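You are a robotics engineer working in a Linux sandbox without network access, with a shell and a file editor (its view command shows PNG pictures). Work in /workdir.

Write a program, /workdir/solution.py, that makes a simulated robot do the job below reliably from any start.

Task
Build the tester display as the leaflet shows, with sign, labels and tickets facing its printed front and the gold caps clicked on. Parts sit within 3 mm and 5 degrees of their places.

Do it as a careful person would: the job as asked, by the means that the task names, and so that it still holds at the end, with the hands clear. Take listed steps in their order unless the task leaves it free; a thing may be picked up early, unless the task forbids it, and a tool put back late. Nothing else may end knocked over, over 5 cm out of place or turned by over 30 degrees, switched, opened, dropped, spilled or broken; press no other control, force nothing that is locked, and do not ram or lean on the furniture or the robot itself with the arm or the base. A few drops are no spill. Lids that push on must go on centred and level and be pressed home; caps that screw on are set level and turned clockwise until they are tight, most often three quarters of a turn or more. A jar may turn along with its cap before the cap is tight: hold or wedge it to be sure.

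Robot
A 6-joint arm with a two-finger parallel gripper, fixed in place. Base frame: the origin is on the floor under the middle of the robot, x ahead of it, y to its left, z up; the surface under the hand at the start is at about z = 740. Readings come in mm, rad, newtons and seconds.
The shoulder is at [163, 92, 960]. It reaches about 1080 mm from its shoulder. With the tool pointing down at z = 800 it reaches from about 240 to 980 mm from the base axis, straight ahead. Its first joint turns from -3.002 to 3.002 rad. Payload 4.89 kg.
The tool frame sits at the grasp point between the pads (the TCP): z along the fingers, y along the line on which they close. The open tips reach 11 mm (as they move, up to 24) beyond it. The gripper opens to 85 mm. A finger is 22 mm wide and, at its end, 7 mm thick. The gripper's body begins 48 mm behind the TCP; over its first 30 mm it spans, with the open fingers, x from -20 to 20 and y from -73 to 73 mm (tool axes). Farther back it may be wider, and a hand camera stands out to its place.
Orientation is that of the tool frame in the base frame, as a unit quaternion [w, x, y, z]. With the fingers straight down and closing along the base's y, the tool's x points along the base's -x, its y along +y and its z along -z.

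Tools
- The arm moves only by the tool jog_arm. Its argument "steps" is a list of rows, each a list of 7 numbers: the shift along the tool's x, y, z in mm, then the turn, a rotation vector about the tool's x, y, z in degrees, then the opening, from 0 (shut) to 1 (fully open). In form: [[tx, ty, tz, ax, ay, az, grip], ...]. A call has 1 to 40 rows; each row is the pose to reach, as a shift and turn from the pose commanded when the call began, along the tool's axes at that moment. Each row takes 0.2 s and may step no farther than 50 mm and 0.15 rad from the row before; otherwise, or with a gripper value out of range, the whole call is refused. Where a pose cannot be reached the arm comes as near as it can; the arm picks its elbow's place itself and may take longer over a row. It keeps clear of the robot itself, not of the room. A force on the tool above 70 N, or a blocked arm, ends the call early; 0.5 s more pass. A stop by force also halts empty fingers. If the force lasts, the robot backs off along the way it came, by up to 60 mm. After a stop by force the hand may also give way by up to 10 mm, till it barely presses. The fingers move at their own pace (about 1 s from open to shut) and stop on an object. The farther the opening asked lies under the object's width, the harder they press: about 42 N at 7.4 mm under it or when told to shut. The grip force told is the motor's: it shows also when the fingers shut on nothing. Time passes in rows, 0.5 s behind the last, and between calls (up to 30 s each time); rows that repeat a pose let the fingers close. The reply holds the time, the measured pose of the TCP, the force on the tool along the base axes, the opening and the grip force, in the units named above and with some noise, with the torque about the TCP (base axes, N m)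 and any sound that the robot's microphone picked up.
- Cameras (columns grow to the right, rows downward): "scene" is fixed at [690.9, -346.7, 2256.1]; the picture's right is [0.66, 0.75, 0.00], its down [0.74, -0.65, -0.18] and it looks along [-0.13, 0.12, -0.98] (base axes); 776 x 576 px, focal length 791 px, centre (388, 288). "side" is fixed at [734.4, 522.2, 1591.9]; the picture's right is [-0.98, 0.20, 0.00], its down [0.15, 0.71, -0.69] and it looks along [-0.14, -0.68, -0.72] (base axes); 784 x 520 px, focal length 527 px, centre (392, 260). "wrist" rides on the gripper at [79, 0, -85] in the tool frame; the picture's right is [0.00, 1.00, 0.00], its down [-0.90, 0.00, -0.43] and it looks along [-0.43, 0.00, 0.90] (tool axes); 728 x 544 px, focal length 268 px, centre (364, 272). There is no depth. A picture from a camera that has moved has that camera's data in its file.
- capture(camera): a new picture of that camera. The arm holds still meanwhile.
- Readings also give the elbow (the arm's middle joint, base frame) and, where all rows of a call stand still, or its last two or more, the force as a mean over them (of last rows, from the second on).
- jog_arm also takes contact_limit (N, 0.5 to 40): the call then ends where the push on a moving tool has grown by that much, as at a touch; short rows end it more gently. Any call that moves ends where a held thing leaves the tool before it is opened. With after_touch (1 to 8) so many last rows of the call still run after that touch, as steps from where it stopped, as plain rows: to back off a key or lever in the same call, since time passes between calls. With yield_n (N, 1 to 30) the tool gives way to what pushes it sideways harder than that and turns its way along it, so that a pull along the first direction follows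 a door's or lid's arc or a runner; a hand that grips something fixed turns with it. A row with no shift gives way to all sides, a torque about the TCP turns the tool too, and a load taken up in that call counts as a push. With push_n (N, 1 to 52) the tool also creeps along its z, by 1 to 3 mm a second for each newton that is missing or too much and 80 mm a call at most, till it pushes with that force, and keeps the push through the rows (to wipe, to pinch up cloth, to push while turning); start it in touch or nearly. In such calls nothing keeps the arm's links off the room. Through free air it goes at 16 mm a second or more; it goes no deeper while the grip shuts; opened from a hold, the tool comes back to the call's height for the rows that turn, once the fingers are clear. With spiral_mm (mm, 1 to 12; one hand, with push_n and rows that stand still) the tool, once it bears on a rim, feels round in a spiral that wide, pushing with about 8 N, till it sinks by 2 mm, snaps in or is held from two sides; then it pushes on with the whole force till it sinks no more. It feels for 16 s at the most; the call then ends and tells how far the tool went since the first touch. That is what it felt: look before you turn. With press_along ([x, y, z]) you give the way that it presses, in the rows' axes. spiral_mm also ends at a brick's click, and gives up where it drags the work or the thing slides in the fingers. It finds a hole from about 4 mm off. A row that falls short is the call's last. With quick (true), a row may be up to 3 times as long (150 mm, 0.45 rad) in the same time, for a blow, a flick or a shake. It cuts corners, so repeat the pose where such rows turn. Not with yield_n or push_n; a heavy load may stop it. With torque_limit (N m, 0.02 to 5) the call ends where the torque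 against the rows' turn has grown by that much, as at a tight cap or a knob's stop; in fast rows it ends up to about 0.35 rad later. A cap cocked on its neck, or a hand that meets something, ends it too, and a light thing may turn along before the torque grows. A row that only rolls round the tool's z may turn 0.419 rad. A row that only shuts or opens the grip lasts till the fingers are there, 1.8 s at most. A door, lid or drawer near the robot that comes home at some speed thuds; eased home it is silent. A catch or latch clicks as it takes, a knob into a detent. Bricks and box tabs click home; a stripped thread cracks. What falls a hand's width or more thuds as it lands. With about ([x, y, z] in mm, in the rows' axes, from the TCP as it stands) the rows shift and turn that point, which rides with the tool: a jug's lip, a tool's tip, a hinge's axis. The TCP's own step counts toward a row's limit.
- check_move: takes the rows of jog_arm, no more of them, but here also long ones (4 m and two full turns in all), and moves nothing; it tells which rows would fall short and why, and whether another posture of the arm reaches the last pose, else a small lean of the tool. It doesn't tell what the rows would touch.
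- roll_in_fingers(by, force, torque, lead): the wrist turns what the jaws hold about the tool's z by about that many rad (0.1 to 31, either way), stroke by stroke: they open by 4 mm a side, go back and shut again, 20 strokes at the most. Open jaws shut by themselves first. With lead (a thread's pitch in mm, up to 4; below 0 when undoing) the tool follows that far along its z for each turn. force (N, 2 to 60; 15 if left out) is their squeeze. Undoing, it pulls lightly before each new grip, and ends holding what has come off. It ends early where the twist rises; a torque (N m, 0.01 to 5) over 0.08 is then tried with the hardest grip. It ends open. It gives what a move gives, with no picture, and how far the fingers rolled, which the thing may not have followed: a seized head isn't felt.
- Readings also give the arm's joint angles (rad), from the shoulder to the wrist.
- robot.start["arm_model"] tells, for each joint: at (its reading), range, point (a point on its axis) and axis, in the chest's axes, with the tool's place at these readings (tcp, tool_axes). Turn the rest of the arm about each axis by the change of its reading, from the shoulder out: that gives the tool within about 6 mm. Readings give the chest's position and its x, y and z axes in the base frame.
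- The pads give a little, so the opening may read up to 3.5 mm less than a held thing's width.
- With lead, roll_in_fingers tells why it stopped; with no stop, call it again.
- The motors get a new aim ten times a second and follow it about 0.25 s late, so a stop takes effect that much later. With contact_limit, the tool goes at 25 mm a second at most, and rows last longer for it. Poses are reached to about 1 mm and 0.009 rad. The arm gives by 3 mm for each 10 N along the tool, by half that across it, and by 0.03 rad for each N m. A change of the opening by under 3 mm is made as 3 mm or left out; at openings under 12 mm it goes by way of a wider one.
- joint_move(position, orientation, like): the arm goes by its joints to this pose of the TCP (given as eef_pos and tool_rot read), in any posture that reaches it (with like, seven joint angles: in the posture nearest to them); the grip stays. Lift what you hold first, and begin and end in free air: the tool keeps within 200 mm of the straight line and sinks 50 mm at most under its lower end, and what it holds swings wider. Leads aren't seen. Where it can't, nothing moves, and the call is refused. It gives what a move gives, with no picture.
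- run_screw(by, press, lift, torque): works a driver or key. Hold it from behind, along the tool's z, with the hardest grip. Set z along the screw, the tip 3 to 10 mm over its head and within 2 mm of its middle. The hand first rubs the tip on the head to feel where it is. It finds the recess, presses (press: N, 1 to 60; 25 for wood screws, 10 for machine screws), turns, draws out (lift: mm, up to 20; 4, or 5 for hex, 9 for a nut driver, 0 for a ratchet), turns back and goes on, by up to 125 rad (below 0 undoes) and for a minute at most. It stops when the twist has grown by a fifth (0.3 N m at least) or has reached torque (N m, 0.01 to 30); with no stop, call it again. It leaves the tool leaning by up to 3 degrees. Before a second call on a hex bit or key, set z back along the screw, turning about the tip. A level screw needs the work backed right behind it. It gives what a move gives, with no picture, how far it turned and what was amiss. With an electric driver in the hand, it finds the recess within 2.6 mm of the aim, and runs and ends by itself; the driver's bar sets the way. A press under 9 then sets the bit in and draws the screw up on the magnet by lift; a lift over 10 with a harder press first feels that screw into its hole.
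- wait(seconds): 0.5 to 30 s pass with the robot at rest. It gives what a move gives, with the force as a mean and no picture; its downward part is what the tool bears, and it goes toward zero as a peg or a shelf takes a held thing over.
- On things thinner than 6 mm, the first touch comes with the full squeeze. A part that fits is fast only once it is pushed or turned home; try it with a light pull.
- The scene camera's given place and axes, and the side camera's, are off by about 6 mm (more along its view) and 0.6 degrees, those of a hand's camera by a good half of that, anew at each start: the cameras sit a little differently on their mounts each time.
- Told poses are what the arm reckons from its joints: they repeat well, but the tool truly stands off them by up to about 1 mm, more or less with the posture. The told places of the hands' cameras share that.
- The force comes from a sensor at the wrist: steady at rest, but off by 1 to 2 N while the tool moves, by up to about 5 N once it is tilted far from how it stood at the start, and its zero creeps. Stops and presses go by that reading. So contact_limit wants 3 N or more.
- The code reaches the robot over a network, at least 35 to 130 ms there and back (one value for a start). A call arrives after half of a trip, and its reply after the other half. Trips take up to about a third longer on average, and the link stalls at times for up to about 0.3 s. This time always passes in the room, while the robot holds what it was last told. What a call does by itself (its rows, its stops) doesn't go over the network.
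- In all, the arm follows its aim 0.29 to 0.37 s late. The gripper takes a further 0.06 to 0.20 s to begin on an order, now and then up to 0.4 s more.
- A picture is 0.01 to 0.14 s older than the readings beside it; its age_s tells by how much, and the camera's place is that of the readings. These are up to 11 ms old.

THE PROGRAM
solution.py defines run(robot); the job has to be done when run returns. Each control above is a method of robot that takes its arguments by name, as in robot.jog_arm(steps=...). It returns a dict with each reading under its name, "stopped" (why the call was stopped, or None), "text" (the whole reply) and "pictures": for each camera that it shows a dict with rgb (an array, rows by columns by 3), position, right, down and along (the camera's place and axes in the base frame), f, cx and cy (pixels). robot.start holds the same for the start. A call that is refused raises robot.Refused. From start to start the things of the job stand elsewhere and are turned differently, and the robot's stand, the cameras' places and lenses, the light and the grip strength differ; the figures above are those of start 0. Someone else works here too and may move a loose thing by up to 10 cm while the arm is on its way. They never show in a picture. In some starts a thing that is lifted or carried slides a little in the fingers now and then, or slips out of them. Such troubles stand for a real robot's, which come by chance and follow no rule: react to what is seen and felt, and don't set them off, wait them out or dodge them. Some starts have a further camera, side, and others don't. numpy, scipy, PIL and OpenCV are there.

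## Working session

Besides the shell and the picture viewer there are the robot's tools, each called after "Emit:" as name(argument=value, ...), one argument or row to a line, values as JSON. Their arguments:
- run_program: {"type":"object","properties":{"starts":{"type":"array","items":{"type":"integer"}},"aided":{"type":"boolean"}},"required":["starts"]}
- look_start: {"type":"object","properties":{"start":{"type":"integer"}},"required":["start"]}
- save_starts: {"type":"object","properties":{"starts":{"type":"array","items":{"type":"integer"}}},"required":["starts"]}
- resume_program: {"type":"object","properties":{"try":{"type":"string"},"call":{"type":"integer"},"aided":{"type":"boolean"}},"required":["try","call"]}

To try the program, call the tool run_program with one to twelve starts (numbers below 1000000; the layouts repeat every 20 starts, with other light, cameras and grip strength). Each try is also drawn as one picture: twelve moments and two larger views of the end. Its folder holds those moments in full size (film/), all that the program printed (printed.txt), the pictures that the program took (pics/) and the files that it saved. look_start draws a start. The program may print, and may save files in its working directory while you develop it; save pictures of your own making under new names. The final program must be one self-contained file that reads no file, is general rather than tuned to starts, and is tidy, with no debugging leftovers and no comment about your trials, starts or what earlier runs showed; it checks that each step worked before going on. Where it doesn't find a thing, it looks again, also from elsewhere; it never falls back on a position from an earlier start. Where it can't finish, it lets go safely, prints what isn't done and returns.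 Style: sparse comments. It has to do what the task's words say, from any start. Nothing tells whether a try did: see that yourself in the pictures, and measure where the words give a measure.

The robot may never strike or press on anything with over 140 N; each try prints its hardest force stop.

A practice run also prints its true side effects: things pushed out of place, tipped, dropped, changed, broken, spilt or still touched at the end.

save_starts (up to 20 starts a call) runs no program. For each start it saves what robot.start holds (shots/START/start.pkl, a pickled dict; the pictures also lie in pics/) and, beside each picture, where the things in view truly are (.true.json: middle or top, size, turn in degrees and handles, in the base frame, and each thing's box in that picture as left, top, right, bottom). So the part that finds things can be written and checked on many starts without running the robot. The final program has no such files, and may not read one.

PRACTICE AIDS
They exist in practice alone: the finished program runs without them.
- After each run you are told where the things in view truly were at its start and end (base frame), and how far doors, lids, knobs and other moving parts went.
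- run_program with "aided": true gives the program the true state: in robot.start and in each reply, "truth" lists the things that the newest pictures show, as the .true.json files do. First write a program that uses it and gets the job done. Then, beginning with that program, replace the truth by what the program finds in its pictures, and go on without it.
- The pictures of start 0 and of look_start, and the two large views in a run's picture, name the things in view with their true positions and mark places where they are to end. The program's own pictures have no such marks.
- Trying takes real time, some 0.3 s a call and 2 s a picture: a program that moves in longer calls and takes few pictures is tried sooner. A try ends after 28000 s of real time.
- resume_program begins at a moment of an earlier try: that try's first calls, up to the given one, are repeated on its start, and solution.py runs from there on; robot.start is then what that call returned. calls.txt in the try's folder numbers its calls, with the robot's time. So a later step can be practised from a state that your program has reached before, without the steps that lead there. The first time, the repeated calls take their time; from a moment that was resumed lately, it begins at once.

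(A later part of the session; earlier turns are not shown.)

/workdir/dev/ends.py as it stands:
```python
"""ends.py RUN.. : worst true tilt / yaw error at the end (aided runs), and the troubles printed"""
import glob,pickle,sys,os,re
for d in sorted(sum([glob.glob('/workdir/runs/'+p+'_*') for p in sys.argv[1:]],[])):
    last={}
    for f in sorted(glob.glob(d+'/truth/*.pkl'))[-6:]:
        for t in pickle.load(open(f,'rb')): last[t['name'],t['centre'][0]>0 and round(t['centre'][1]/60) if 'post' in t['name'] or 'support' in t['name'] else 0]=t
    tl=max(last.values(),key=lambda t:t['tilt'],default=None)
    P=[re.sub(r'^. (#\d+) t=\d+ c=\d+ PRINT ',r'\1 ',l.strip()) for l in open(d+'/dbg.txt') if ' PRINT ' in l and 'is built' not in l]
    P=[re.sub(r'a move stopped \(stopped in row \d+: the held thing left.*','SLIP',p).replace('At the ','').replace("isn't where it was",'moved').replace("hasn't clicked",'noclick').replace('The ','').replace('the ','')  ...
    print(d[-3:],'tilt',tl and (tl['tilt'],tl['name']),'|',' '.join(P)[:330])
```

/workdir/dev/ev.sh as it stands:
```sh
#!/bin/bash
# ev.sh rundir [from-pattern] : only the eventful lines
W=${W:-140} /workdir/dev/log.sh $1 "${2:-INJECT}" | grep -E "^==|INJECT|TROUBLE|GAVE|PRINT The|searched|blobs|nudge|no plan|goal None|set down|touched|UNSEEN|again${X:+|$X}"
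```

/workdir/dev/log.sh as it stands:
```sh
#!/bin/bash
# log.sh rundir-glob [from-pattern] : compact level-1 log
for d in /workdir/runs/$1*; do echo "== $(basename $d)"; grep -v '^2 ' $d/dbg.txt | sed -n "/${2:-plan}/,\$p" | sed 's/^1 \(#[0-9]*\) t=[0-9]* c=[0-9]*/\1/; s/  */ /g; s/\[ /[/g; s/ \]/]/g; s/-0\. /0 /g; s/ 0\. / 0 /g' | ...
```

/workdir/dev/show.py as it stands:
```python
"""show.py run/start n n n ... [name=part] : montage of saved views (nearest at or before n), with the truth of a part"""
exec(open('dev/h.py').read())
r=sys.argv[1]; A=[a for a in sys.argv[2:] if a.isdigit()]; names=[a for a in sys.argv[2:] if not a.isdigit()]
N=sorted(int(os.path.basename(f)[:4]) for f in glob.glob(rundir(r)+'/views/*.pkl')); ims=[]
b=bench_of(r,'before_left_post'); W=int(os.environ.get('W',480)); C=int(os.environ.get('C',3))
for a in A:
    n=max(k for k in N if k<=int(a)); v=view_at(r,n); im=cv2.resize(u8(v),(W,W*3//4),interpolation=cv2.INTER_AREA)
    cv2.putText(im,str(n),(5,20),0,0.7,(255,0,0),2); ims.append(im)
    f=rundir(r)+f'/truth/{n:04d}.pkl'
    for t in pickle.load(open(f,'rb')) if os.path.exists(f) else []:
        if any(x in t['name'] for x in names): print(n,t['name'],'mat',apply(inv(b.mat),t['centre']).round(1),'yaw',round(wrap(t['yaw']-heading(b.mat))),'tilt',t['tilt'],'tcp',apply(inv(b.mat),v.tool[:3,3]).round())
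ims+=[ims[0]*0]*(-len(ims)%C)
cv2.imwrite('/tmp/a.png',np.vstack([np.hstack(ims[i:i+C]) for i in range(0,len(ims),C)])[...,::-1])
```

Emit:
run_program(
  starts=[276,277,278,279,280,281,282,283,284,285,286,287],
  aided=true,
)

```text
start 276: the program ran to its end; ended at 854 s after 519 calls; force stops 0; side effects: none; picture: runs/031_start276/film.png
truly, at the start (base frame, mm): shelf support middle [822.0, 178.0, 796.0], turned -135.0 degrees; grooved post middle [889.0, 111.0, 862.0], turned -135.0 degrees; shelf support middle [779.0, 136.0, 796.0], turned -135.0 degrees; grooved post middle [846.0, 69.0, 862.0], turned -135.0 degrees; display shelf middle [532.0, -91.0, 758.0], turned -134.0 degrees; header sign middle [908.0, -43.0, 797.0], turned -135.0 degrees; pink tester middle [442.0, -480.0, 793.0], turned 21.0 degrees; teal tester middle [546.0, -395.0, 793.0], turned -147.0 degrees; orange tester middle [408.0, -532.0, 793.0], turned -120.0 degrees; purple tester middle [500.0, -441.0, 793.0], turned -141.0 degrees; green cream pot middle [362.0, -444.0, 767.0], turned -128.0 degrees; green name ticket middle [302.0, -292.0, 767.0], turned -135.0 degrees; blue cream pot middle [450.0, -589.0, 762.0], turned -132.0 degrees; blue name ticket middle [249.0, -345.0, 767.0], turned -135.0 degrees; brown cream pot middle [456.0, -367.0, 767.0], turned 64.0 degrees; brown name ticket middle [355.0, -239.0, 767.0], turned -135.0 degrees
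truly, at the end (base frame, mm): shelf support middle [751.0, -143.0, 800.0], turned -135.0 degrees; grooved post middle [779.0, -186.0, 866.0], turned -135.0 degrees; shelf support middle [584.0, -310.0, 800.0], turned -135.0 degrees; grooved post middle [627.0, -337.0, 866.0], turned 45.0 degrees; display shelf middle [668.0, -227.0, 832.0], turned -135.0 degrees; header sign middle [703.0, -262.0, 951.0], turned -135.0 degrees; pink tester middle [726.0, -170.0, 873.0], turned -136.0 degrees; teal tester middle [687.0, -208.0, 873.0], turned -135.0 degrees; orange tester middle [650.0, -246.0, 873.0], turned -134.0 degrees; purple tester middle [611.0, -285.0, 873.0], turned -134.0 degrees; green cream pot middle [691.0, -114.0, 785.0], turned -135.0 degrees; green name ticket middle [666.0, -88.0, 781.0], turned -134.0 degrees; blue cream pot middle [647.0, -159.0, 785.0], turned -135.0 degrees; blue name ticket middle [620.0, -134.0, 781.0], turned -134.0 degrees; brown cream pot middle [602.0, -205.0, 785.0], turned -135.0 degrees; brown name ticket middle [575.0, -179.0, 781.0], turned -134.0 degrees
The display is built.

start 277: the program ran to its end; ended at 869 s after 529 calls; force stops 0; side effects: none; picture: runs/031_start277/film.png
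truly, at the start (base frame, mm): shelf support middle [822.0, 107.0, 796.0], turned -135.0 degrees; grooved post middle [889.0, 40.0, 862.0], turned -135.0 degrees; shelf support middle [779.0, 65.0, 796.0], turned -135.0 degrees; grooved post middle [846.0, -2.0, 862.0], turned -135.0 degrees; display shelf middle [532.0, -161.0, 758.0], turned -133.0 degrees; header sign middle [908.0, -113.0, 797.0], turned -135.0 degrees; pink tester middle [463.0, -572.0, 793.0], turned -109.0 degrees; teal tester middle [546.0, -465.0, 793.0], turned -147.0 degrees; orange tester middle [408.0, -603.0, 793.0], turned -120.0 degrees; purple tester middle [500.0, -511.0, 793.0], turned -141.0 degrees; green cream pot middle [338.0, -478.0, 767.0], turned 5.0 degrees; green name ticket middle [302.0, -363.0, 767.0], turned -135.0 degrees; blue cream pot middle [464.0, -386.0, 767.0], turned -57.0 degrees; blue name ticket middle [249.0, -416.0, 767.0], turned -135.0 degrees; brown cream pot middle [429.0, -489.0, 767.0], turned -15.0 degrees; brown name ticket middle [355.0, -310.0, 767.0], turned -135.0 degrees
truly, at the end (base frame, mm): shelf support middle [751.0, -213.0, 800.0], turned -135.0 degrees; grooved post middle [779.0, -256.0, 866.0], turned -135.0 degrees; shelf support middle [584.0, -380.0, 800.0], turned -135.0 degrees; grooved post middle [627.0, -408.0, 866.0], turned 45.0 degrees; display shelf middle [668.0, -297.0, 832.0], turned -135.0 degrees; header sign middle [703.0, -333.0, 951.0], turned -135.0 degrees; pink tester middle [725.0, -240.0, 873.0], turned -136.0 degrees; teal tester middle [687.0, -278.0, 873.0], turned -135.0 degrees; orange tester middle [649.0, -315.0, 873.0], turned -135.0 degrees; purple tester middle [610.0, -354.0, 873.0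], turned -135.0 degrees; green cream pot middle [691.0, -185.0, 785.0], turned -136.0 degrees; green name ticket middle [665.0, -159.0, 781.0], turned -134.0 degrees; blue cream pot middle [646.0, -231.0, 785.0], turned -135.0 degrees; blue name ticket middle [620.0, -205.0, 781.0], turned -134.0 degrees; brown cream pot middle [600.0, -275.0, 785.0], turned -135.0 degrees; brown name ticket middle [575.0, -250.0, 781.0], turned -134.0 degrees
The display is built.

start 278: the program ran to its end; ended at 926 s after 569 calls; force stops 0; side effects: none; picture: runs/031_start278/film.png
truly, at the start (base frame, mm): shelf support middle [892.0, -34.0, 796.0], turned -135.0 degrees; grooved post middle [960.0, -101.0, 862.0], turned -135.0 degrees; shelf support middle [850.0, -76.0, 796.0], turned -135.0 degrees; grooved post middle [917.0, -144.0, 862.0], turned -135.0 degrees; display shelf middle [602.0, -303.0, 758.0], turned -133.0 degrees; header sign middle [979.0, -255.0, 797.0], turned -135.0 degrees; pink tester middle [525.0, -699.0, 793.0], turned -127.0 degrees; teal tester middle [617.0, -607.0, 793.0], turned -147.0 degrees; orange tester middle [479.0, -745.0, 793.0], turned -120.0 degrees; purple tester middle [571.0, -653.0, 793.0], turned -141.0 degrees; green cream pot middle [349.0, -587.0, 767.0], turned -65.0 degrees; green name ticket middle [373.0, -504.0, 767.0], turned -135.0 degrees; blue cream pot middle [565.0, -559.0, 767.0], turned -17.0 degrees; blue name ticket middle [320.0, -557.0, 767.0], turned -135.0 degrees; brown cream pot middle [457.0, -672.0, 767.0], turned -114.0 degrees; brown name ticket middle [426.0, -451.0, 767.0], turned -135.0 degrees
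truly, at the end (base frame, mm): shelf support middle [821.0, -355.0, 800.0], turned -135.0 degrees; grooved post middle [698.0, -550.0, 866.0], turned 45.0 degrees; shelf support middle [655.0, -522.0, 800.0], turned -135.0 degrees; grooved post middle [850.0, -397.0, 866.0], turned -134.0 degrees; display shelf middle [738.0, -439.0, 832.0], turned -135.0 degrees; header sign middle [773.0, -474.0, 951.0], turned -135.0 degrees; pink tester middle [796.0, -382.0, 873.0], turned -134.0 degrees; teal tester middle [757.0, -419.0, 873.0], turned -135.0 degrees; orange tester middle [719.0, -458.0, 873.0], turned -137.0 degrees; purple tester middle [681.0, -496.0, 873.0], turned -138.0 degrees; green cream pot middle [762.0, -327.0, 785.0], turned -136.0 degrees; green name ticket middle [736.0, -301.0, 781.0], turned -134.0 degrees; blue cream pot middle [717.0, -372.0, 785.0], turned -134.0 degrees; blue name ticket middle [691.0, -346.0, 781.0], turned -134.0 degrees; brown cream pot middle [671.0, -418.0, 785.0], turned -135.0 degrees; brown name ticket middle [646.0, -391.0, 781.0], turned -134.0 degrees
The display is built.

start 279: the program ran to its end; ended at 894 s after 517 calls; force stops 0; side effects: none; picture: runs/031_start279/film.png
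truly, at the start (base frame, mm): shelf support middle [857.0, 143.0, 796.0], turned -135.0 degrees; grooved post middle [924.0, 76.0, 862.0], turned -135.0 degrees; shelf support middle [815.0, 100.0, 796.0], turned -135.0 degrees; grooved post middle [882.0, 33.0, 862.0], turned -135.0 degrees; display shelf middle [554.0, -168.0, 758.0], turned 44.0 degrees; header sign middle [943.0, -78.0, 797.0], turned -135.0 degrees; pink tester middle [504.0, -520.0, 793.0], turned 98.0 degrees; teal tester middle [581.0, -430.0, 793.0], turned -147.0 degrees; orange tester middle [448.0, -554.0, 793.0], turned 173.0 degrees; purple tester middle [535.0, -476.0, 793.0], turned -141.0 degrees; green cream pot middle [462.0, -428.0, 767.0], turned -142.0 degrees; green name ticket middle [337.0, -327.0, 767.0], turned -135.0 degrees; blue cream pot middle [367.0, -520.0, 767.0], turned 37.0 degrees; blue name ticket middle [284.0, -380.0, 767.0], turned -135.0 degrees; brown cream pot middle [394.0, -344.0, 767.0], turned 52.0 degrees; brown name ticket middle [390.0, -274.0, 767.0], turned -135.0 degrees
truly, at the end (base frame, mm): shelf support middle [786.0, -178.0, 800.0], turned -135.0 degrees; grooved post middle [662.0, -373.0, 866.0], turned 45.0 degrees; shelf support middle [619.0, -345.0, 800.0], turned -135.0 degrees; grooved post middle [814.0, -221.0, 866.0], turned -135.0 degrees; display shelf middle [703.0, -262.0, 832.0], turned 45.0 degrees; header sign middle [738.0, -297.0, 951.0], turned -135.0 degrees; pink tester middle [762.0, -205.0, 873.0], turned -133.0 degrees; teal tester middle [722.0, -243.0, 873.0], turned -136.0 degrees; orange tester middle [685.0, -281.0, 873.0], turned -135.0 degrees; purple tester middle [646.0, -319.0, 873.0], turned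 -135.0 degrees; green cream pot middle [728.0, -150.0, 785.0], turned -136.0 degrees; green name ticket middle [701.0, -123.0, 781.0], turned -134.0 degrees; blue cream pot middle [682.0, -195.0, 785.0], turned -135.0 degrees; blue name ticket middle [656.0, -169.0, 781.0], turned -134.0 degrees; brown cream pot middle [637.0, -240.0, 785.0], turned -135.0 degrees; brown name ticket middle [611.0, -214.0, 781.0], turned -134.0 degrees
The display is built.

start 280: the program ran to its end; ended at 1287 s after 695 calls; force stops 0; side effects: none; picture: runs/031_start280/film.png
truly, at the start (base frame, mm): shelf support middle [786.0, 143.0, 796.0], turned -135.0 degrees; grooved post middle [853.0, 75.0, 862.0], turned -135.0 degrees; shelf support middle [744.0, 100.0, 796.0], turned -135.0 degrees; grooved post middle [811.0, 33.0, 862.0], turned -135.0 degrees; display shelf middle [491.0, -184.0, 758.0], turned -134.0 degrees; header sign middle [873.0, -78.0, 797.0], turned -135.0 degrees; pink tester middle [418.0, -522.0, 793.0], turned -127.0 degrees; teal tester middle [510.0, -430.0, 793.0], turned -147.0 degrees; orange tester middle [373.0, -568.0, 793.0], turned -120.0 degrees; purple tester middle [464.0, -476.0, 793.0], turned -141.0 degrees; green cream pot middle [299.0, -414.0, 767.0], turned 32.0 degrees; green name ticket middle [267.0, -327.0, 767.0], turned -135.0 degrees; blue cream pot middle [444.0, -594.0, 762.0], turned 81.0 degrees; blue name ticket middle [213.0, -380.0, 767.0], turned -135.0 degrees; brown cream pot middle [359.0, -474.0, 767.0], turned 76.0 degrees; brown name ticket middle [320.0, -274.0, 767.0], turned -135.0 degrees
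truly, at the end (base frame, mm): shelf support middle [715.0, -178.0, 800.0], turned -135.0 degrees; grooved post middle [743.0, -221.0, 866.0], turned -135.0 degrees; shelf support middle [549.0, -346.0, 800.0], turned -135.0 degrees; grooved post middle [591.0, -373.0, 866.0], turned 45.0 degrees; display shelf middle [632.0, -262.0, 832.0], turned -135.0 degrees; header sign middle [668.0, -297.0, 951.0], turned -135.0 degrees; pink tester middle [690.0, -205.0, 873.0], turned -135.0 degrees; teal tester middle [652.0, -244.0, 873.0], turned -135.0 degrees; orange tester middle [613.0, -282.0, 873.0], turned -134.0 degrees; purple tester middle [575.0, -320.0, 873.0], turned -135.0 degrees; green cream pot middle [655.0, -149.0, 785.0], turned -135.0 degrees; green name ticket middle [630.0, -124.0, 781.0], turned -134.0 degrees; blue cream pot middle [611.0, -196.0, 785.0], turned -135.0 degrees; blue name ticket middle [585.0, -169.0, 781.0], turned -134.0 degrees; brown cream pot middle [566.0, -240.0, 785.0], turned -135.0 degrees; brown name ticket middle [539.0, -215.0, 781.0], turned -134.0 degrees
The display is built.

start 281: the program ran to its end; ended at 914 s after 530 calls; force stops 0; side effects: none; picture: runs/031_start281/film.png
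truly, at the start (base frame, mm): shelf support middle [822.0, 107.0, 796.0], turned -135.0 degrees; grooved post middle [889.0, 40.0, 862.0], turned -135.0 degrees; shelf support middle [779.0, 65.0, 796.0], turned -135.0 degrees; grooved post middle [846.0, -2.0, 862.0], turned -135.0 degrees; display shelf middle [532.0, -161.0, 758.0], turned -134.0 degrees; header sign middle [908.0, -113.0, 797.0], turned -135.0 degrees; pink tester middle [454.0, -557.0, 793.0], turned -127.0 degrees; teal tester middle [527.0, -466.0, 793.0], turned -61.0 degrees; orange tester middle [408.0, -603.0, 793.0], turned -120.0 degrees; purple tester middle [500.0, -511.0, 793.0], turned -141.0 degrees; green cream pot middle [389.0, -499.0, 767.0], turned -149.0 degrees; green name ticket middle [302.0, -363.0, 767.0], turned -135.0 degrees; blue cream pot middle [551.0, -555.0, 763.0], turned 62.0 degrees; blue name ticket middle [249.0, -416.0, 767.0], turned -135.0 degrees; brown cream pot middle [447.0, -420.0, 767.0], turned -64.0 degrees; brown name ticket middle [355.0, -310.0, 767.0], turned -135.0 degrees
truly, at the end (base frame, mm): shelf support middle [751.0, -213.0, 800.0], turned -135.0 degrees; grooved post middle [779.0, -256.0, 866.0], turned -135.0 degrees; shelf support middle [584.0, -380.0, 800.0], turned -135.0 degrees; grooved post middle [627.0, -408.0, 866.0], turned 46.0 degrees; display shelf middle [668.0, -297.0, 832.0], turned -135.0 degrees; header sign middle [703.0, -332.0, 951.0], turned -135.0 degrees; pink tester middle [725.0, -240.0, 873.0], turned -135.0 degrees; teal tester middle [686.0, -278.0, 873.0], turned -136.0 degrees; orange tester middle [649.0, -316.0, 873.0], turned -135.0 degrees; purple tester middle [610.0, -354.0, 873.0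], turned -135.0 degrees; green cream pot middle [692.0, -185.0, 785.0], turned -136.0 degrees; green name ticket middle [665.0, -159.0, 781.0], turned -134.0 degrees; blue cream pot middle [646.0, -230.0, 785.0], turned -135.0 degrees; blue name ticket middle [620.0, -205.0, 781.0], turned -134.0 degrees; brown cream pot middle [601.0, -275.0, 785.0], turned -136.0 degrees; brown name ticket middle [575.0, -249.0, 781.0], turned -134.0 degrees
The display is built.

start 282: the program ran to its end; ended at 821 s after 497 calls; force stops 0; side effects: none; picture: runs/031_start282/film.png
truly, at the start (base frame, mm): shelf support middle [786.0, 72.0, 796.0], turned -135.0 degrees; grooved post middle [853.0, 5.0, 862.0], turned -135.0 degrees; shelf support middle [744.0, 30.0, 796.0], turned -135.0 degrees; grooved post middle [811.0, -37.0, 862.0], turned -135.0 degrees; display shelf middle [455.0, -230.0, 758.0], turned 31.0 degrees; header sign middle [873.0, -149.0, 797.0], turned -135.0 degrees; pink tester middle [428.0, -610.0, 793.0], turned -83.0 degrees; teal tester middle [519.0, -518.0, 793.0], turned -36.0 degrees; orange tester middle [373.0, -639.0, 793.0], turned -120.0 degrees; purple tester middle [465.0, -547.0, 793.0], turned -141.0 degrees; green cream pot middle [327.0, -550.0, 767.0], turned -128.0 degrees; green name ticket middle [267.0, -398.0, 767.0], turned -135.0 degrees; blue cream pot middle [436.0, -441.0, 767.0], turned -131.0 degrees; blue name ticket middle [214.0, -451.0, 767.0], turned -135.0 degrees; brown cream pot middle [284.0, -478.0, 767.0], turned 180.0 degrees; brown name ticket middle [320.0, -345.0, 767.0], turned -135.0 degrees
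truly, at the end (base frame, mm): shelf support middle [716.0, -249.0, 800.0], turned -135.0 degrees; grooved post middle [591.0, -444.0, 866.0], turned 45.0 degrees; shelf support middle [549.0, -416.0, 800.0], turned -135.0 degrees; grooved post middle [744.0, -292.0, 866.0], turned -135.0 degrees; display shelf middle [633.0, -333.0, 832.0], turned 45.0 degrees; header sign middle [667.0, -368.0, 951.0], turned -135.0 degrees; pink tester middle [691.0, -275.0, 873.0], turned -133.0 degrees; teal tester middle [652.0, -314.0, 873.0], turned -135.0 degrees; orange tester middle [613.0, -352.0, 873.0], turned -136.0 degrees; purple tester middle [576.0, -391.0, 873.0], turned -136.0 degrees; green cream pot middle [656.0, -220.0, 785.0], turned -136.0 degrees; green name ticket middle [630.0, -194.0, 781.0], turned -134.0 degrees; blue cream pot middle [611.0, -265.0, 785.0], turned -135.0 degrees; blue name ticket middle [585.0, -240.0, 781.0], turned -134.0 degrees; brown cream pot middle [566.0, -311.0, 785.0], turned -135.0 degrees; brown name ticket middle [540.0, -285.0, 781.0], turned -134.0 degrees
The display is built.

start 283: the program ran to its end; ended at 991 s after 395 calls; force stops 0; side effects: none; picture: runs/031_start283/film.png
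truly, at the start (base frame, mm): shelf support middle [786.0, 72.0, 796.0], turned -135.0 degrees; grooved post middle [853.0, 5.0, 862.0], turned -135.0 degrees; shelf support middle [744.0, 30.0, 796.0], turned -135.0 degrees; grooved post middle [811.0, -37.0, 862.0], turned -135.0 degrees; display shelf middle [518.0, -218.0, 758.0], turned -137.0 degrees; header sign middle [873.0, -149.0, 797.0], turned -135.0 degrees; pink tester middle [419.0, -593.0, 793.0], turned -127.0 degrees; teal tester middle [522.0, -515.0, 793.0], turned 70.0 degrees; orange tester middle [373.0, -639.0, 793.0], turned -120.0 degrees; purple tester middle [465.0, -547.0, 793.0], turned -141.0 degrees; green cream pot middle [327.0, -550.0, 767.0], turned -128.0 degrees; green name ticket middle [267.0, -398.0, 767.0], turned -135.0 degrees; blue cream pot middle [370.0, -366.0, 767.0], turned 128.0 degrees; blue name ticket middle [214.0, -451.0, 767.0], turned -135.0 degrees; brown cream pot middle [408.0, -513.0, 767.0], turned 145.0 degrees; brown name ticket middle [320.0, -345.0, 767.0], turned -135.0 degrees
truly, at the end (base frame, mm): shelf support middle [792.0, -269.0, 778.0], turned -151.0 degrees; grooved post middle [743.0, -292.0, 866.0], turned -135.0 degrees; shelf support middle [744.0, 30.0, 796.0], turned -135.0 degrees; grooved post middle [592.0, -443.0, 866.0], turned 45.0 degrees; display shelf middle [518.0, -218.0, 758.0], turned -137.0 degrees; header sign middle [668.0, -367.0, 951.0], turned -135.0 degrees; pink tester middle [419.0, -593.0, 793.0], turned -127.0 degrees; teal tester middle [522.0, -515.0, 793.0], turned 70.0 degrees; orange tester middle [373.0, -639.0, 793.0], turned -120.0 degrees; purple tester middle [465.0, -547.0, 793.0], turned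 -141.0 degrees; green cream pot middle [327.0, -550.0, 767.0], turned -128.0 degrees; green name ticket middle [267.0, -398.0, 767.0], turned -135.0 degrees; blue cream pot middle [370.0, -366.0, 767.0], turned 128.0 degrees; blue name ticket middle [214.0, -451.0, 767.0], turned -135.0 degrees; brown cream pot middle [408.0, -513.0, 767.0], turned 145.0 degrees; brown name ticket middle [320.0, -345.0, 767.0], turned -135.0 degrees
Stopped: the left support can't be put in its place.
Not done: the left support is not in its place; the right support is not in its place; the shelf is not in its place; the pink tester is not in its place; the teal tester is not in its place; the oran

start 284: the program ran to its end; ended at 851 s after 517 calls; force stops 0; side effects: none; picture: runs/031_start284/film.png
truly, at the start (base frame, mm): shelf support middle [892.0, -34.0, 796.0], turned -135.0 degrees; grooved post middle [960.0, -101.0, 862.0], turned -135.0 degrees; shelf support middle [850.0, -76.0, 796.0], turned -135.0 degrees; grooved post middle [917.0, -144.0, 862.0], turned -135.0 degrees; display shelf middle [622.0, -285.0, 758.0], turned -129.0 degrees; header sign middle [979.0, -255.0, 797.0], turned -135.0 degrees; pink tester middle [525.0, -699.0, 793.0], turned -127.0 degrees; teal tester middle [600.0, -607.0, 793.0], turned -101.0 degrees; orange tester middle [479.0, -745.0, 793.0], turned -120.0 degrees; purple tester middle [571.0, -653.0, 793.0], turned -141.0 degrees; green cream pot middle [433.0, -656.0, 767.0], turned -128.0 degrees; green name ticket middle [373.0, -504.0, 767.0], turned -135.0 degrees; blue cream pot middle [665.0, -651.0, 763.0], turned -78.0 degrees; blue name ticket middle [320.0, -557.0, 767.0],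 turned -135.0 degrees; brown cream pot middle [489.0, -600.0, 767.0], turned -129.0 degrees; brown name ticket middle [426.0, -451.0, 767.0], turned -135.0 degrees
truly, at the end (base frame, mm): shelf support middle [822.0, -355.0, 800.0], turned -135.0 degrees; grooved post middle [850.0, -398.0, 866.0], turned -135.0 degrees; shelf support middle [655.0, -522.0, 800.0], turned -135.0 degrees; grooved post middle [697.0, -550.0, 866.0], turned 45.0 degrees; display shelf middle [738.0, -439.0, 832.0], turned -135.0 degrees; header sign middle [773.0, -474.0, 951.0], turned -135.0 degrees; pink tester middle [796.0, -382.0, 873.0], turned -135.0 degrees; teal tester middle [758.0, -420.0, 873.0], turned -135.0 degrees; orange tester middle [720.0, -458.0, 873.0], turned -134.0 degrees; purple tester middle [681.0, -496.0, 873.0], turned -136.0 degrees; green cream pot middle [763.0, -326.0, 785.0], turned -135.0 degrees; green name ticket middle [736.0, -300.0, 781.0], turned -134.0 degrees; blue cream pot middle [717.0, -371.0, 785.0], turned -135.0 degrees; blue name ticket middle [691.0, -346.0, 781.0], turned -134.0 degrees; brown cream pot middle [672.0, -417.0, 785.0], turned -135.0 degrees; brown name ticket middle [646.0, -391.0, 781.0], turned -134.0 degrees
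The display is built.

start 285: the program ran to its end; ended at 956 s after 548 calls; force stops 0; side effects: none; picture: runs/031_start285/film.png
truly, at the start (base frame, mm): shelf support middle [822.0, -34.0, 796.0], turned -135.0 degrees; grooved post middle [889.0, -101.0, 862.0], turned -135.0 degrees; shelf support middle [779.0, -76.0, 796.0], turned -135.0 degrees; grooved post middle [846.0, -144.0, 862.0], turned -135.0 degrees; display shelf middle [532.0, -303.0, 758.0], turned -133.0 degrees; header sign middle [908.0, -255.0, 797.0], turned -135.0 degrees; pink tester middle [454.0, -699.0, 793.0], turned -127.0 degrees; teal tester middle [558.0, -617.0, 793.0], turned -64.0 degrees; orange tester middle [408.0, -745.0, 793.0], turned -120.0 degrees; purple tester middle [500.0, -653.0, 793.0], turned -141.0 degrees; green cream pot middle [362.0, -656.0, 767.0], turned -128.0 degrees; green name ticket middle [302.0, -504.0, 767.0], turned -135.0 degrees; blue cream pot middle [434.0, -501.0, 767.0], turned -141.0 degrees; blue name ticket middle [249.0, -557.0, 767.0], turned -135.0 degrees; brown cream pot middle [429.0, -623.0, 767.0], turned -85.0 degrees; brown name ticket middle [355.0, -451.0, 767.0], turned -135.0 degrees
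truly, at the end (base frame, mm): shelf support middle [751.0, -355.0, 800.0], turned -135.0 degrees; grooved post middle [627.0, -550.0, 866.0], turned 46.0 degrees; shelf support middle [584.0, -521.0, 800.0], turned -135.0 degrees; grooved post middle [779.0, -398.0, 866.0], turned -135.0 degrees; display shelf middle [668.0, -438.0, 832.0], turned -135.0 degrees; header sign middle [703.0, -473.0, 951.0], turned -135.0 degrees; pink tester middle [726.0, -382.0, 873.0], turned -136.0 degrees; teal tester middle [687.0, -420.0, 873.0], turned -135.0 degrees; orange tester middle [648.0, -458.0, 873.0], turned -135.0 degrees; purple tester middle [610.0, -496.0, 873.0], turned -136.0 degrees; green cream pot middle [692.0, -327.0, 785.0], turned -136.0 degrees; green name ticket middle [665.0, -301.0, 781.0], turned -134.0 degrees; blue cream pot middle [646.0, -372.0, 785.0], turned -135.0 degrees; blue name ticket middle [620.0, -346.0, 781.0], turned -134.0 degrees; brown cream pot middle [600.0, -416.0, 785.0], turned -135.0 degrees; brown name ticket middle [575.0, -391.0, 781.0], turned -134.0 degrees
The display is built.

start 286: the program ran to its end; ended at 842 s after 496 calls; force stops 0; side effects: none; picture: runs/031_start286/film.png
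truly, at the start (base frame, mm): shelf support middle [963.0, 107.0, 796.0], turned -135.0 degrees; grooved post middle [1030.0, 40.0, 862.0], turned -135.0 degrees; shelf support middle [921.0, 65.0, 796.0], turned -135.0 degrees; grooved post middle [988.0, -2.0, 862.0], turned -135.0 degrees; display shelf middle [673.0, -161.0, 758.0], turned -134.0 degrees; header sign middle [1049.0, -114.0, 797.0], turned -135.0 degrees; pink tester middle [595.0, -557.0, 793.0], turned -127.0 degrees; teal tester middle [710.0, -467.0, 793.0], turned 153.0 degrees; orange tester middle [549.0, -603.0, 793.0], turned -120.0 degrees; purple tester middle [641.0, -511.0, 793.0], turned -141.0 degrees; green cream pot middle [517.0, -535.0, 767.0], turned 131.0 degrees; green name ticket middle [443.0, -363.0, 767.0], turned -135.0 degrees; blue cream pot middle [590.0, -349.0, 767.0], turned 9.0 degrees; blue name ticket middle [390.0, -416.0, 767.0], turned -135.0 degrees; brown cream pot middle [498.0, -439.0, 767.0], turned 47.0 degrees; brown name ticket middle [496.0, -310.0, 767.0], turned -135.0 degrees
truly, at the end (base frame, mm): shelf support middle [892.0, -213.0, 800.0], turned -135.0 degrees; grooved post middle [768.0, -408.0, 866.0], turned 45.0 degrees; shelf support middle [725.0, -380.0, 800.0], turned -135.0 degrees; grooved post middle [920.0, -257.0, 866.0], turned -135.0 degrees; display shelf middle [809.0, -297.0, 832.0], turned -135.0 degrees; header sign middle [844.0, -332.0, 951.0], turned -135.0 degrees; pink tester middle [867.0, -241.0, 873.0], turned -136.0 degrees; teal tester middle [829.0, -279.0, 873.0], turned -135.0 degrees; orange tester middle [791.0, -317.0, 873.0], turned -134.0 degrees; purple tester middle [752.0, -355.0, 873.0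], turned -134.0 degrees; green cream pot middle [834.0, -185.0, 785.0], turned -135.0 degrees; green name ticket middle [807.0, -159.0, 781.0], turned -134.0 degrees; blue cream pot middle [788.0, -230.0, 785.0], turned -136.0 degrees; blue name ticket middle [761.0, -205.0, 781.0], turned -134.0 degrees; brown cream pot middle [742.0, -276.0, 785.0], turned -135.0 degrees; brown name ticket middle [716.0, -250.0, 781.0], turned -134.0 degrees
The display is built.

start 287: the program ran to its end; ended at 895 s after 530 calls; force stops 0; side effects: none; picture: runs/031_start287/film.png
truly, at the start (base frame, mm): shelf support middle [822.0, 107.0, 796.0], turned -135.0 degrees; grooved post middle [889.0, 40.0, 862.0], turned -135.0 degrees; shelf support middle [779.0, 65.0, 796.0], turned -135.0 degrees; grooved post middle [846.0, -2.0, 862.0], turned -135.0 degrees; display shelf middle [467.0, -172.0, 758.0], turned -129.0 degrees; header sign middle [908.0, -113.0, 797.0], turned -135.0 degrees; pink tester middle [454.0, -557.0, 793.0], turned -127.0 degrees; teal tester middle [525.0, -468.0, 793.0], turned 140.0 degrees; orange tester middle [408.0, -603.0, 793.0], turned -120.0 degrees; purple tester middle [500.0, -511.0, 793.0], turned -141.0 degrees; green cream pot middle [399.0, -501.0, 767.0], turned 81.0 degrees; green name ticket middle [302.0, -363.0, 767.0], turned -135.0 degrees; blue cream pot middle [486.0, -426.0, 767.0], turned -67.0 degrees; blue name ticket middle [249.0, -416.0, 767.0], turned -135.0 degrees; brown cream pot middle [339.0, -422.0, 767.0], turned -93.0 degrees; brown name ticket middle [355.0, -310.0, 767.0], turned -135.0 degrees
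truly, at the end (base frame, mm): shelf support middle [751.0, -213.0, 800.0], turned -135.0 degrees; grooved post middle [779.0, -256.0, 866.0], turned -135.0 degrees; shelf support middle [584.0, -380.0, 800.0], turned -135.0 degrees; grooved post middle [627.0, -408.0, 866.0], turned 45.0 degrees; display shelf middle [668.0, -298.0, 832.0], turned -135.0 degrees; header sign middle [702.0, -332.0, 951.0], turned -135.0 degrees; pink tester middle [725.0, -240.0, 873.0], turned -134.0 degrees; teal tester middle [687.0, -279.0, 873.0], turned -136.0 degrees; orange tester middle [649.0, -317.0, 873.0], turned -135.0 degrees; purple tester middle [610.0, -355.0, 873.0], turned -135.0 degrees; green cream pot middle [691.0, -186.0, 785.0], turned -135.0 degrees; green name ticket middle [665.0, -159.0, 781.0], turned -134.0 degrees; blue cream pot middle [646.0, -231.0, 785.0], turned -134.0 degrees; blue name ticket middle [620.0, -204.0, 781.0], turned -134.0 degrees; brown cream pot middle [600.0, -276.0, 785.0], turned -135.0 degrees; brown name ticket middle [574.0, -250.0, 781.0], turned -134.0 degrees
The display is built.
```

```bash
cd /workdir; python3 dev/ends.py 031 | cut -c1-260 | head -30; dev/ev.sh 031_start283 "#" | cut -c1-190 | sed -n '1,200p' | grep -n "" | tail -70
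```

```text
276 tilt (0, 'shelf support') | 
277 tilt (0, 'shelf support') | #35 left post: left support moved.
278 tilt (0, 'shelf support') | #165 right cap noclick. #518 pink tester doesn't face front.
279 tilt (1, 'header sign') | 
280 tilt (0, 'shelf support') | #215 shelf: SLIP #299 teal tester: SLIP #337 teal tester: SLIP #366 teal tester: brown pot moved.
281 tilt (0, 'shelf support') | 
282 tilt (0, 'shelf support') | 
283 tilt (90, 'shelf support') | #68 right post: SLIP #216 left support: SLIP #302 left support: there is no free way for hand. #320 left support: there is no free way for hand. #338 left support: there is no free way for hand. #356 left support: there is no f
284 tilt (1, 'header sign') | 
285 tilt (0, 'shelf support') | #148 left cap noclick. #229 shelf: shelf moved.
286 tilt (1, 'header sign') | #130 left cap noclick.
287 tilt (0, 'shelf support') | #35 left post: left support moved. #150 left cap noclick.
1:== 031_start283
2:#68 TROUBLE a move stopped (stopped in row 18: the held thing left the tool; the commanded pose is now the measured one)
3:#85 again sign 0.70
4:#85 blobs [[0.40 [-227. 38. 17.]]]
5:#95 searched right post [-227.05 39.06 109.4] 0.00 0.94
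6:#216 TROUBLE a move stopped (stopped in row 15: the held thing left the tool; the commanded pose is now the measured one)
7:#233 blobs [[1.04 [-167. 88. 26.]]]
8:#243 searched left support [-169.04 95.62 29.02] 89.85 0.84
9:#244 no plan left support 2
10:#244 no plan left support 62
11:#244 nudge [-174.15 154.4 1.] [2.25 -25.9 -0.] False 20.00
12:#264 searched left support [-167.03 73.74 28.86] 89.45 0.86
13:#265 no plan left support 2
14:#265 no plan left support 62
15:#265 nudge [-161.95 15.46 1.] [-2.25 25.9 0.] False 0.00
16:#282 searched left support [-166.65 99.3 29.04] 90.04 0.83
17:#283 no plan left support 2
18:#283 no plan left support 62
19:#283 nudge [-161.57 41.02 1.] [-4.86 55.79 0.] False 0.00
20:#300 searched left support [-163.57 154.35 29.06] 89.95 0.77
21:#302 TROUBLE there is no free way for the hand
22:#320 TROUBLE there is no free way for the hand
23:#338 TROUBLE there is no free way for the hand
24:#356 TROUBLE there is no free way for the hand
25:#372 again steel cup 0.70
26:#374 TROUBLE there is no free way for the hand
27:#392 TROUBLE there is no free way for the hand
```

View /workdir/runs/031_start283/film.png

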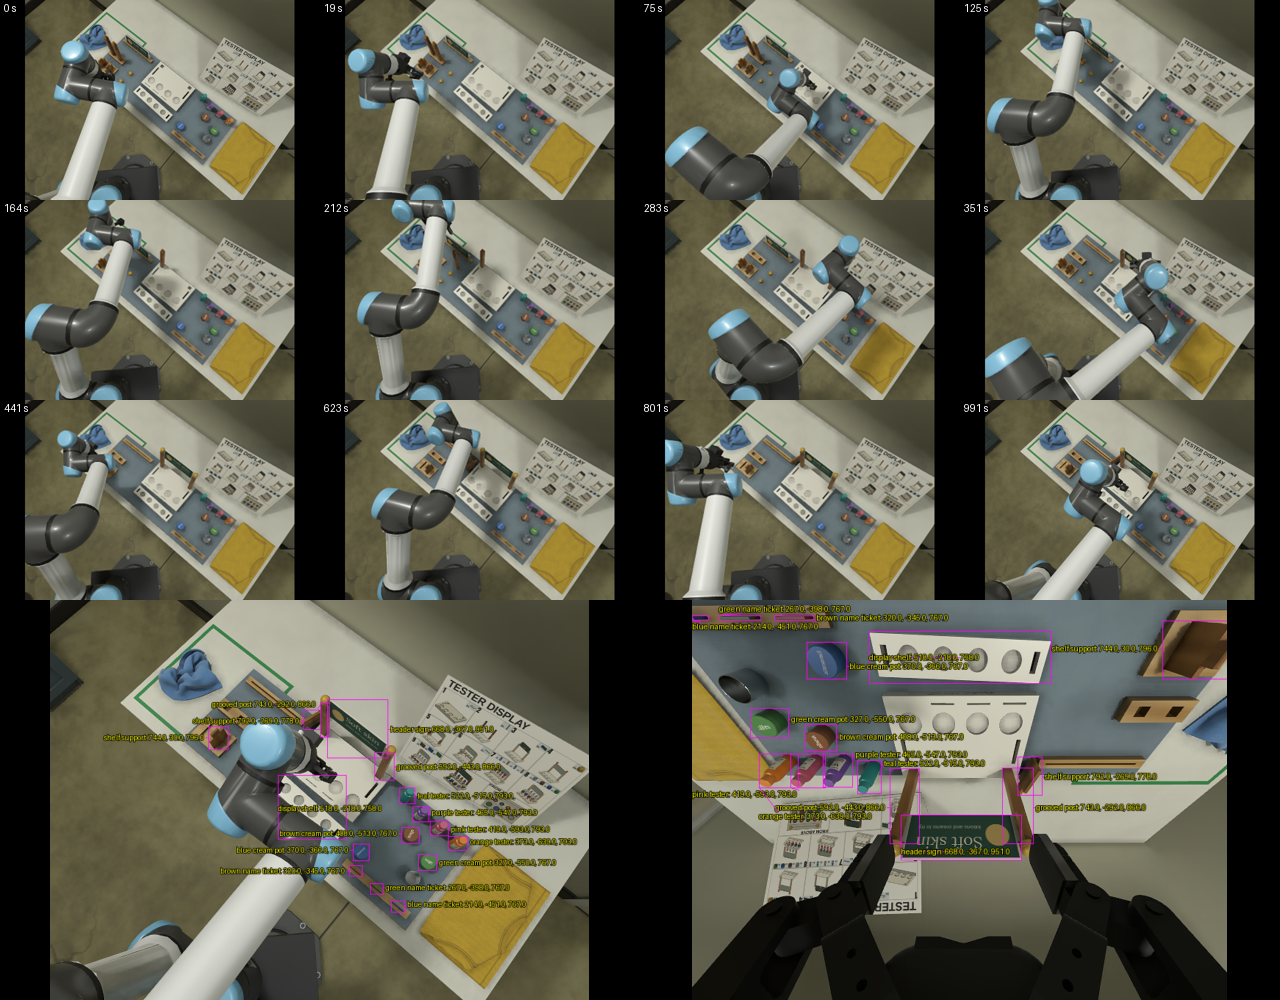

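```bash
cd /workdir && grep -n "^1 #30[0-2] \|^1 #32[0] \|^1 #244 " runs/031_start283/dbg.txt | cut -c1-260 | head -20; ls runs/031_start283/states; grep -n '#dbg' dev/p6.py | cut -c1-230 | grep "plan\|nudge"; grep -n "^def " dev/h.py; python3 dev/show.py 31/283 235 237 239 241 243 296; grep -n "def vantage" -A14 dev/p5.py | tail -9
```

```text
496:1 #244 t=522 c=108 no plan left support 2
497:1 #244 t=522 c=108 no plan left support 62
498:1 #244 t=522 c=113 nudge [-174.15  154.4     1.  ] [  2.25 -25.9   -0.  ] False 20.00
589:1 #300 t=715 c=160 searched left support [-163.57  154.35   29.06] 89.95 0.77
592:1 #301 t=723 c=160 plan left support width 8 slants 30.00 60.00 yaw -0.00 goal 180 [-124.   86.    8.    0.   -0.  180.] 18.69
594:1 #302 t=725 c=182 TROUBLE there is no free way for the hand
595:1 #302 t=725 c=182 PRINT At the left support: there is no free way for the hand.
630:1 #320 t=782 c=203 TROUBLE there is no free way for the hand
631:1 #320 t=782 c=203 PRINT At the left support: there is no free way for the hand.
0031_before_left_post.pkl
0047_inspected_left_post.pkl
0054_before_left_post.pkl
0056_before_right_post.pkl
0095_searched_right_post.pkl
0096_before_right_post.pkl
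0111_inspected_right_post.pkl
0118_before_right_post.pkl
0120_before_sign.pkl
0135_inspected_sign.pkl
0149_before_sign.pkl
0156_before_left_cap.pkl
0169_inspected_left_cap.pkl
0177_before_left_cap.pkl
0179_before_right_cap.pkl
0189_inspected_right_cap.pkl
0200_before_right_cap.pkl
0202_before_left_support.pkl
0243_searched_left_support.pkl
0244_before_left_support.pkl
0264_searched_left_support.pkl
0265_before_left_support.pkl
0282_searched_left_support.pkl
0283_before_left_support.pkl
0300_searched_left_support.pkl
0301_before_left_support.pkl
0319_before_left_support.pkl
0337_before_left_support.pkl
0355_before_left_support.pkl
0373_before_left_support.pkl
0391_before_left_support.pkl
159:        if best: dbg("plan", part.name, "width", best[0].width, "slants", slant(part.pose @ best[0].entry), slant(best[1].pose @ best[0].tool), "yaw", yaw_and_swing(inv(self.base) @ best[1].pose @ best[0].tool)[0], "goal", bes
160:        else: dbg("no plan", part.name, len(goals))  #dbg
593:        dbg("nudge", apply(inv(self.mat), point), stroke @ self.mat[:3, :3], on_top, slant(tool))  #dbg
7:def dbg(*a,level=1):
9:def dbg_view(v): pass
10:def dbg_state(*a,**k): pass
11:def rundir(n):
13:def load_view(f):
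16:def views_of(n,lo=0,hi=9999): return [load_view(f) for f in sorted(glob.glob(rundir(n)+'/views/*.pkl')) if lo<=int(os.path.basename(f)[:4])<=hi]
17:def view_at(n,k): return load_view(rundir(n)+f'/views/{k:04d}.pkl')
19:def bench_of(n,name='survey',k=0):
22:def u8(v): return np.clip(v.rgb,0,255).astype(np.uint8)
23:def overlay(v,shape,pose,size=70,s=3,**h):
32:def truth0(s):
39:def tname(p): return TN.get(p.kind) or {TESTER:p.colour+' tester',POT:p.colour+' cream pot',TICKET:p.colour+' name ticket'}.get(p.kind)
40:def compare(b,T):
139-            tried = self.within_reach(raised(pose, rise))
140-            if self.arm.reaches(tried) and self.clearance(tried, self.arm.width, solids, 25, True) >= 22:
141-                return tried
142-        return None
143-
144-    def look(self):
145-        view = View(self.robot.capture(camera="wrist")["pictures"]["wrist"])
146-        if self.balance is None:
147-            self.balance, self.sharpening = WHITE / white_of(view), np.clip(2 * blur_of(view) - 0.9, 0, 2)
```

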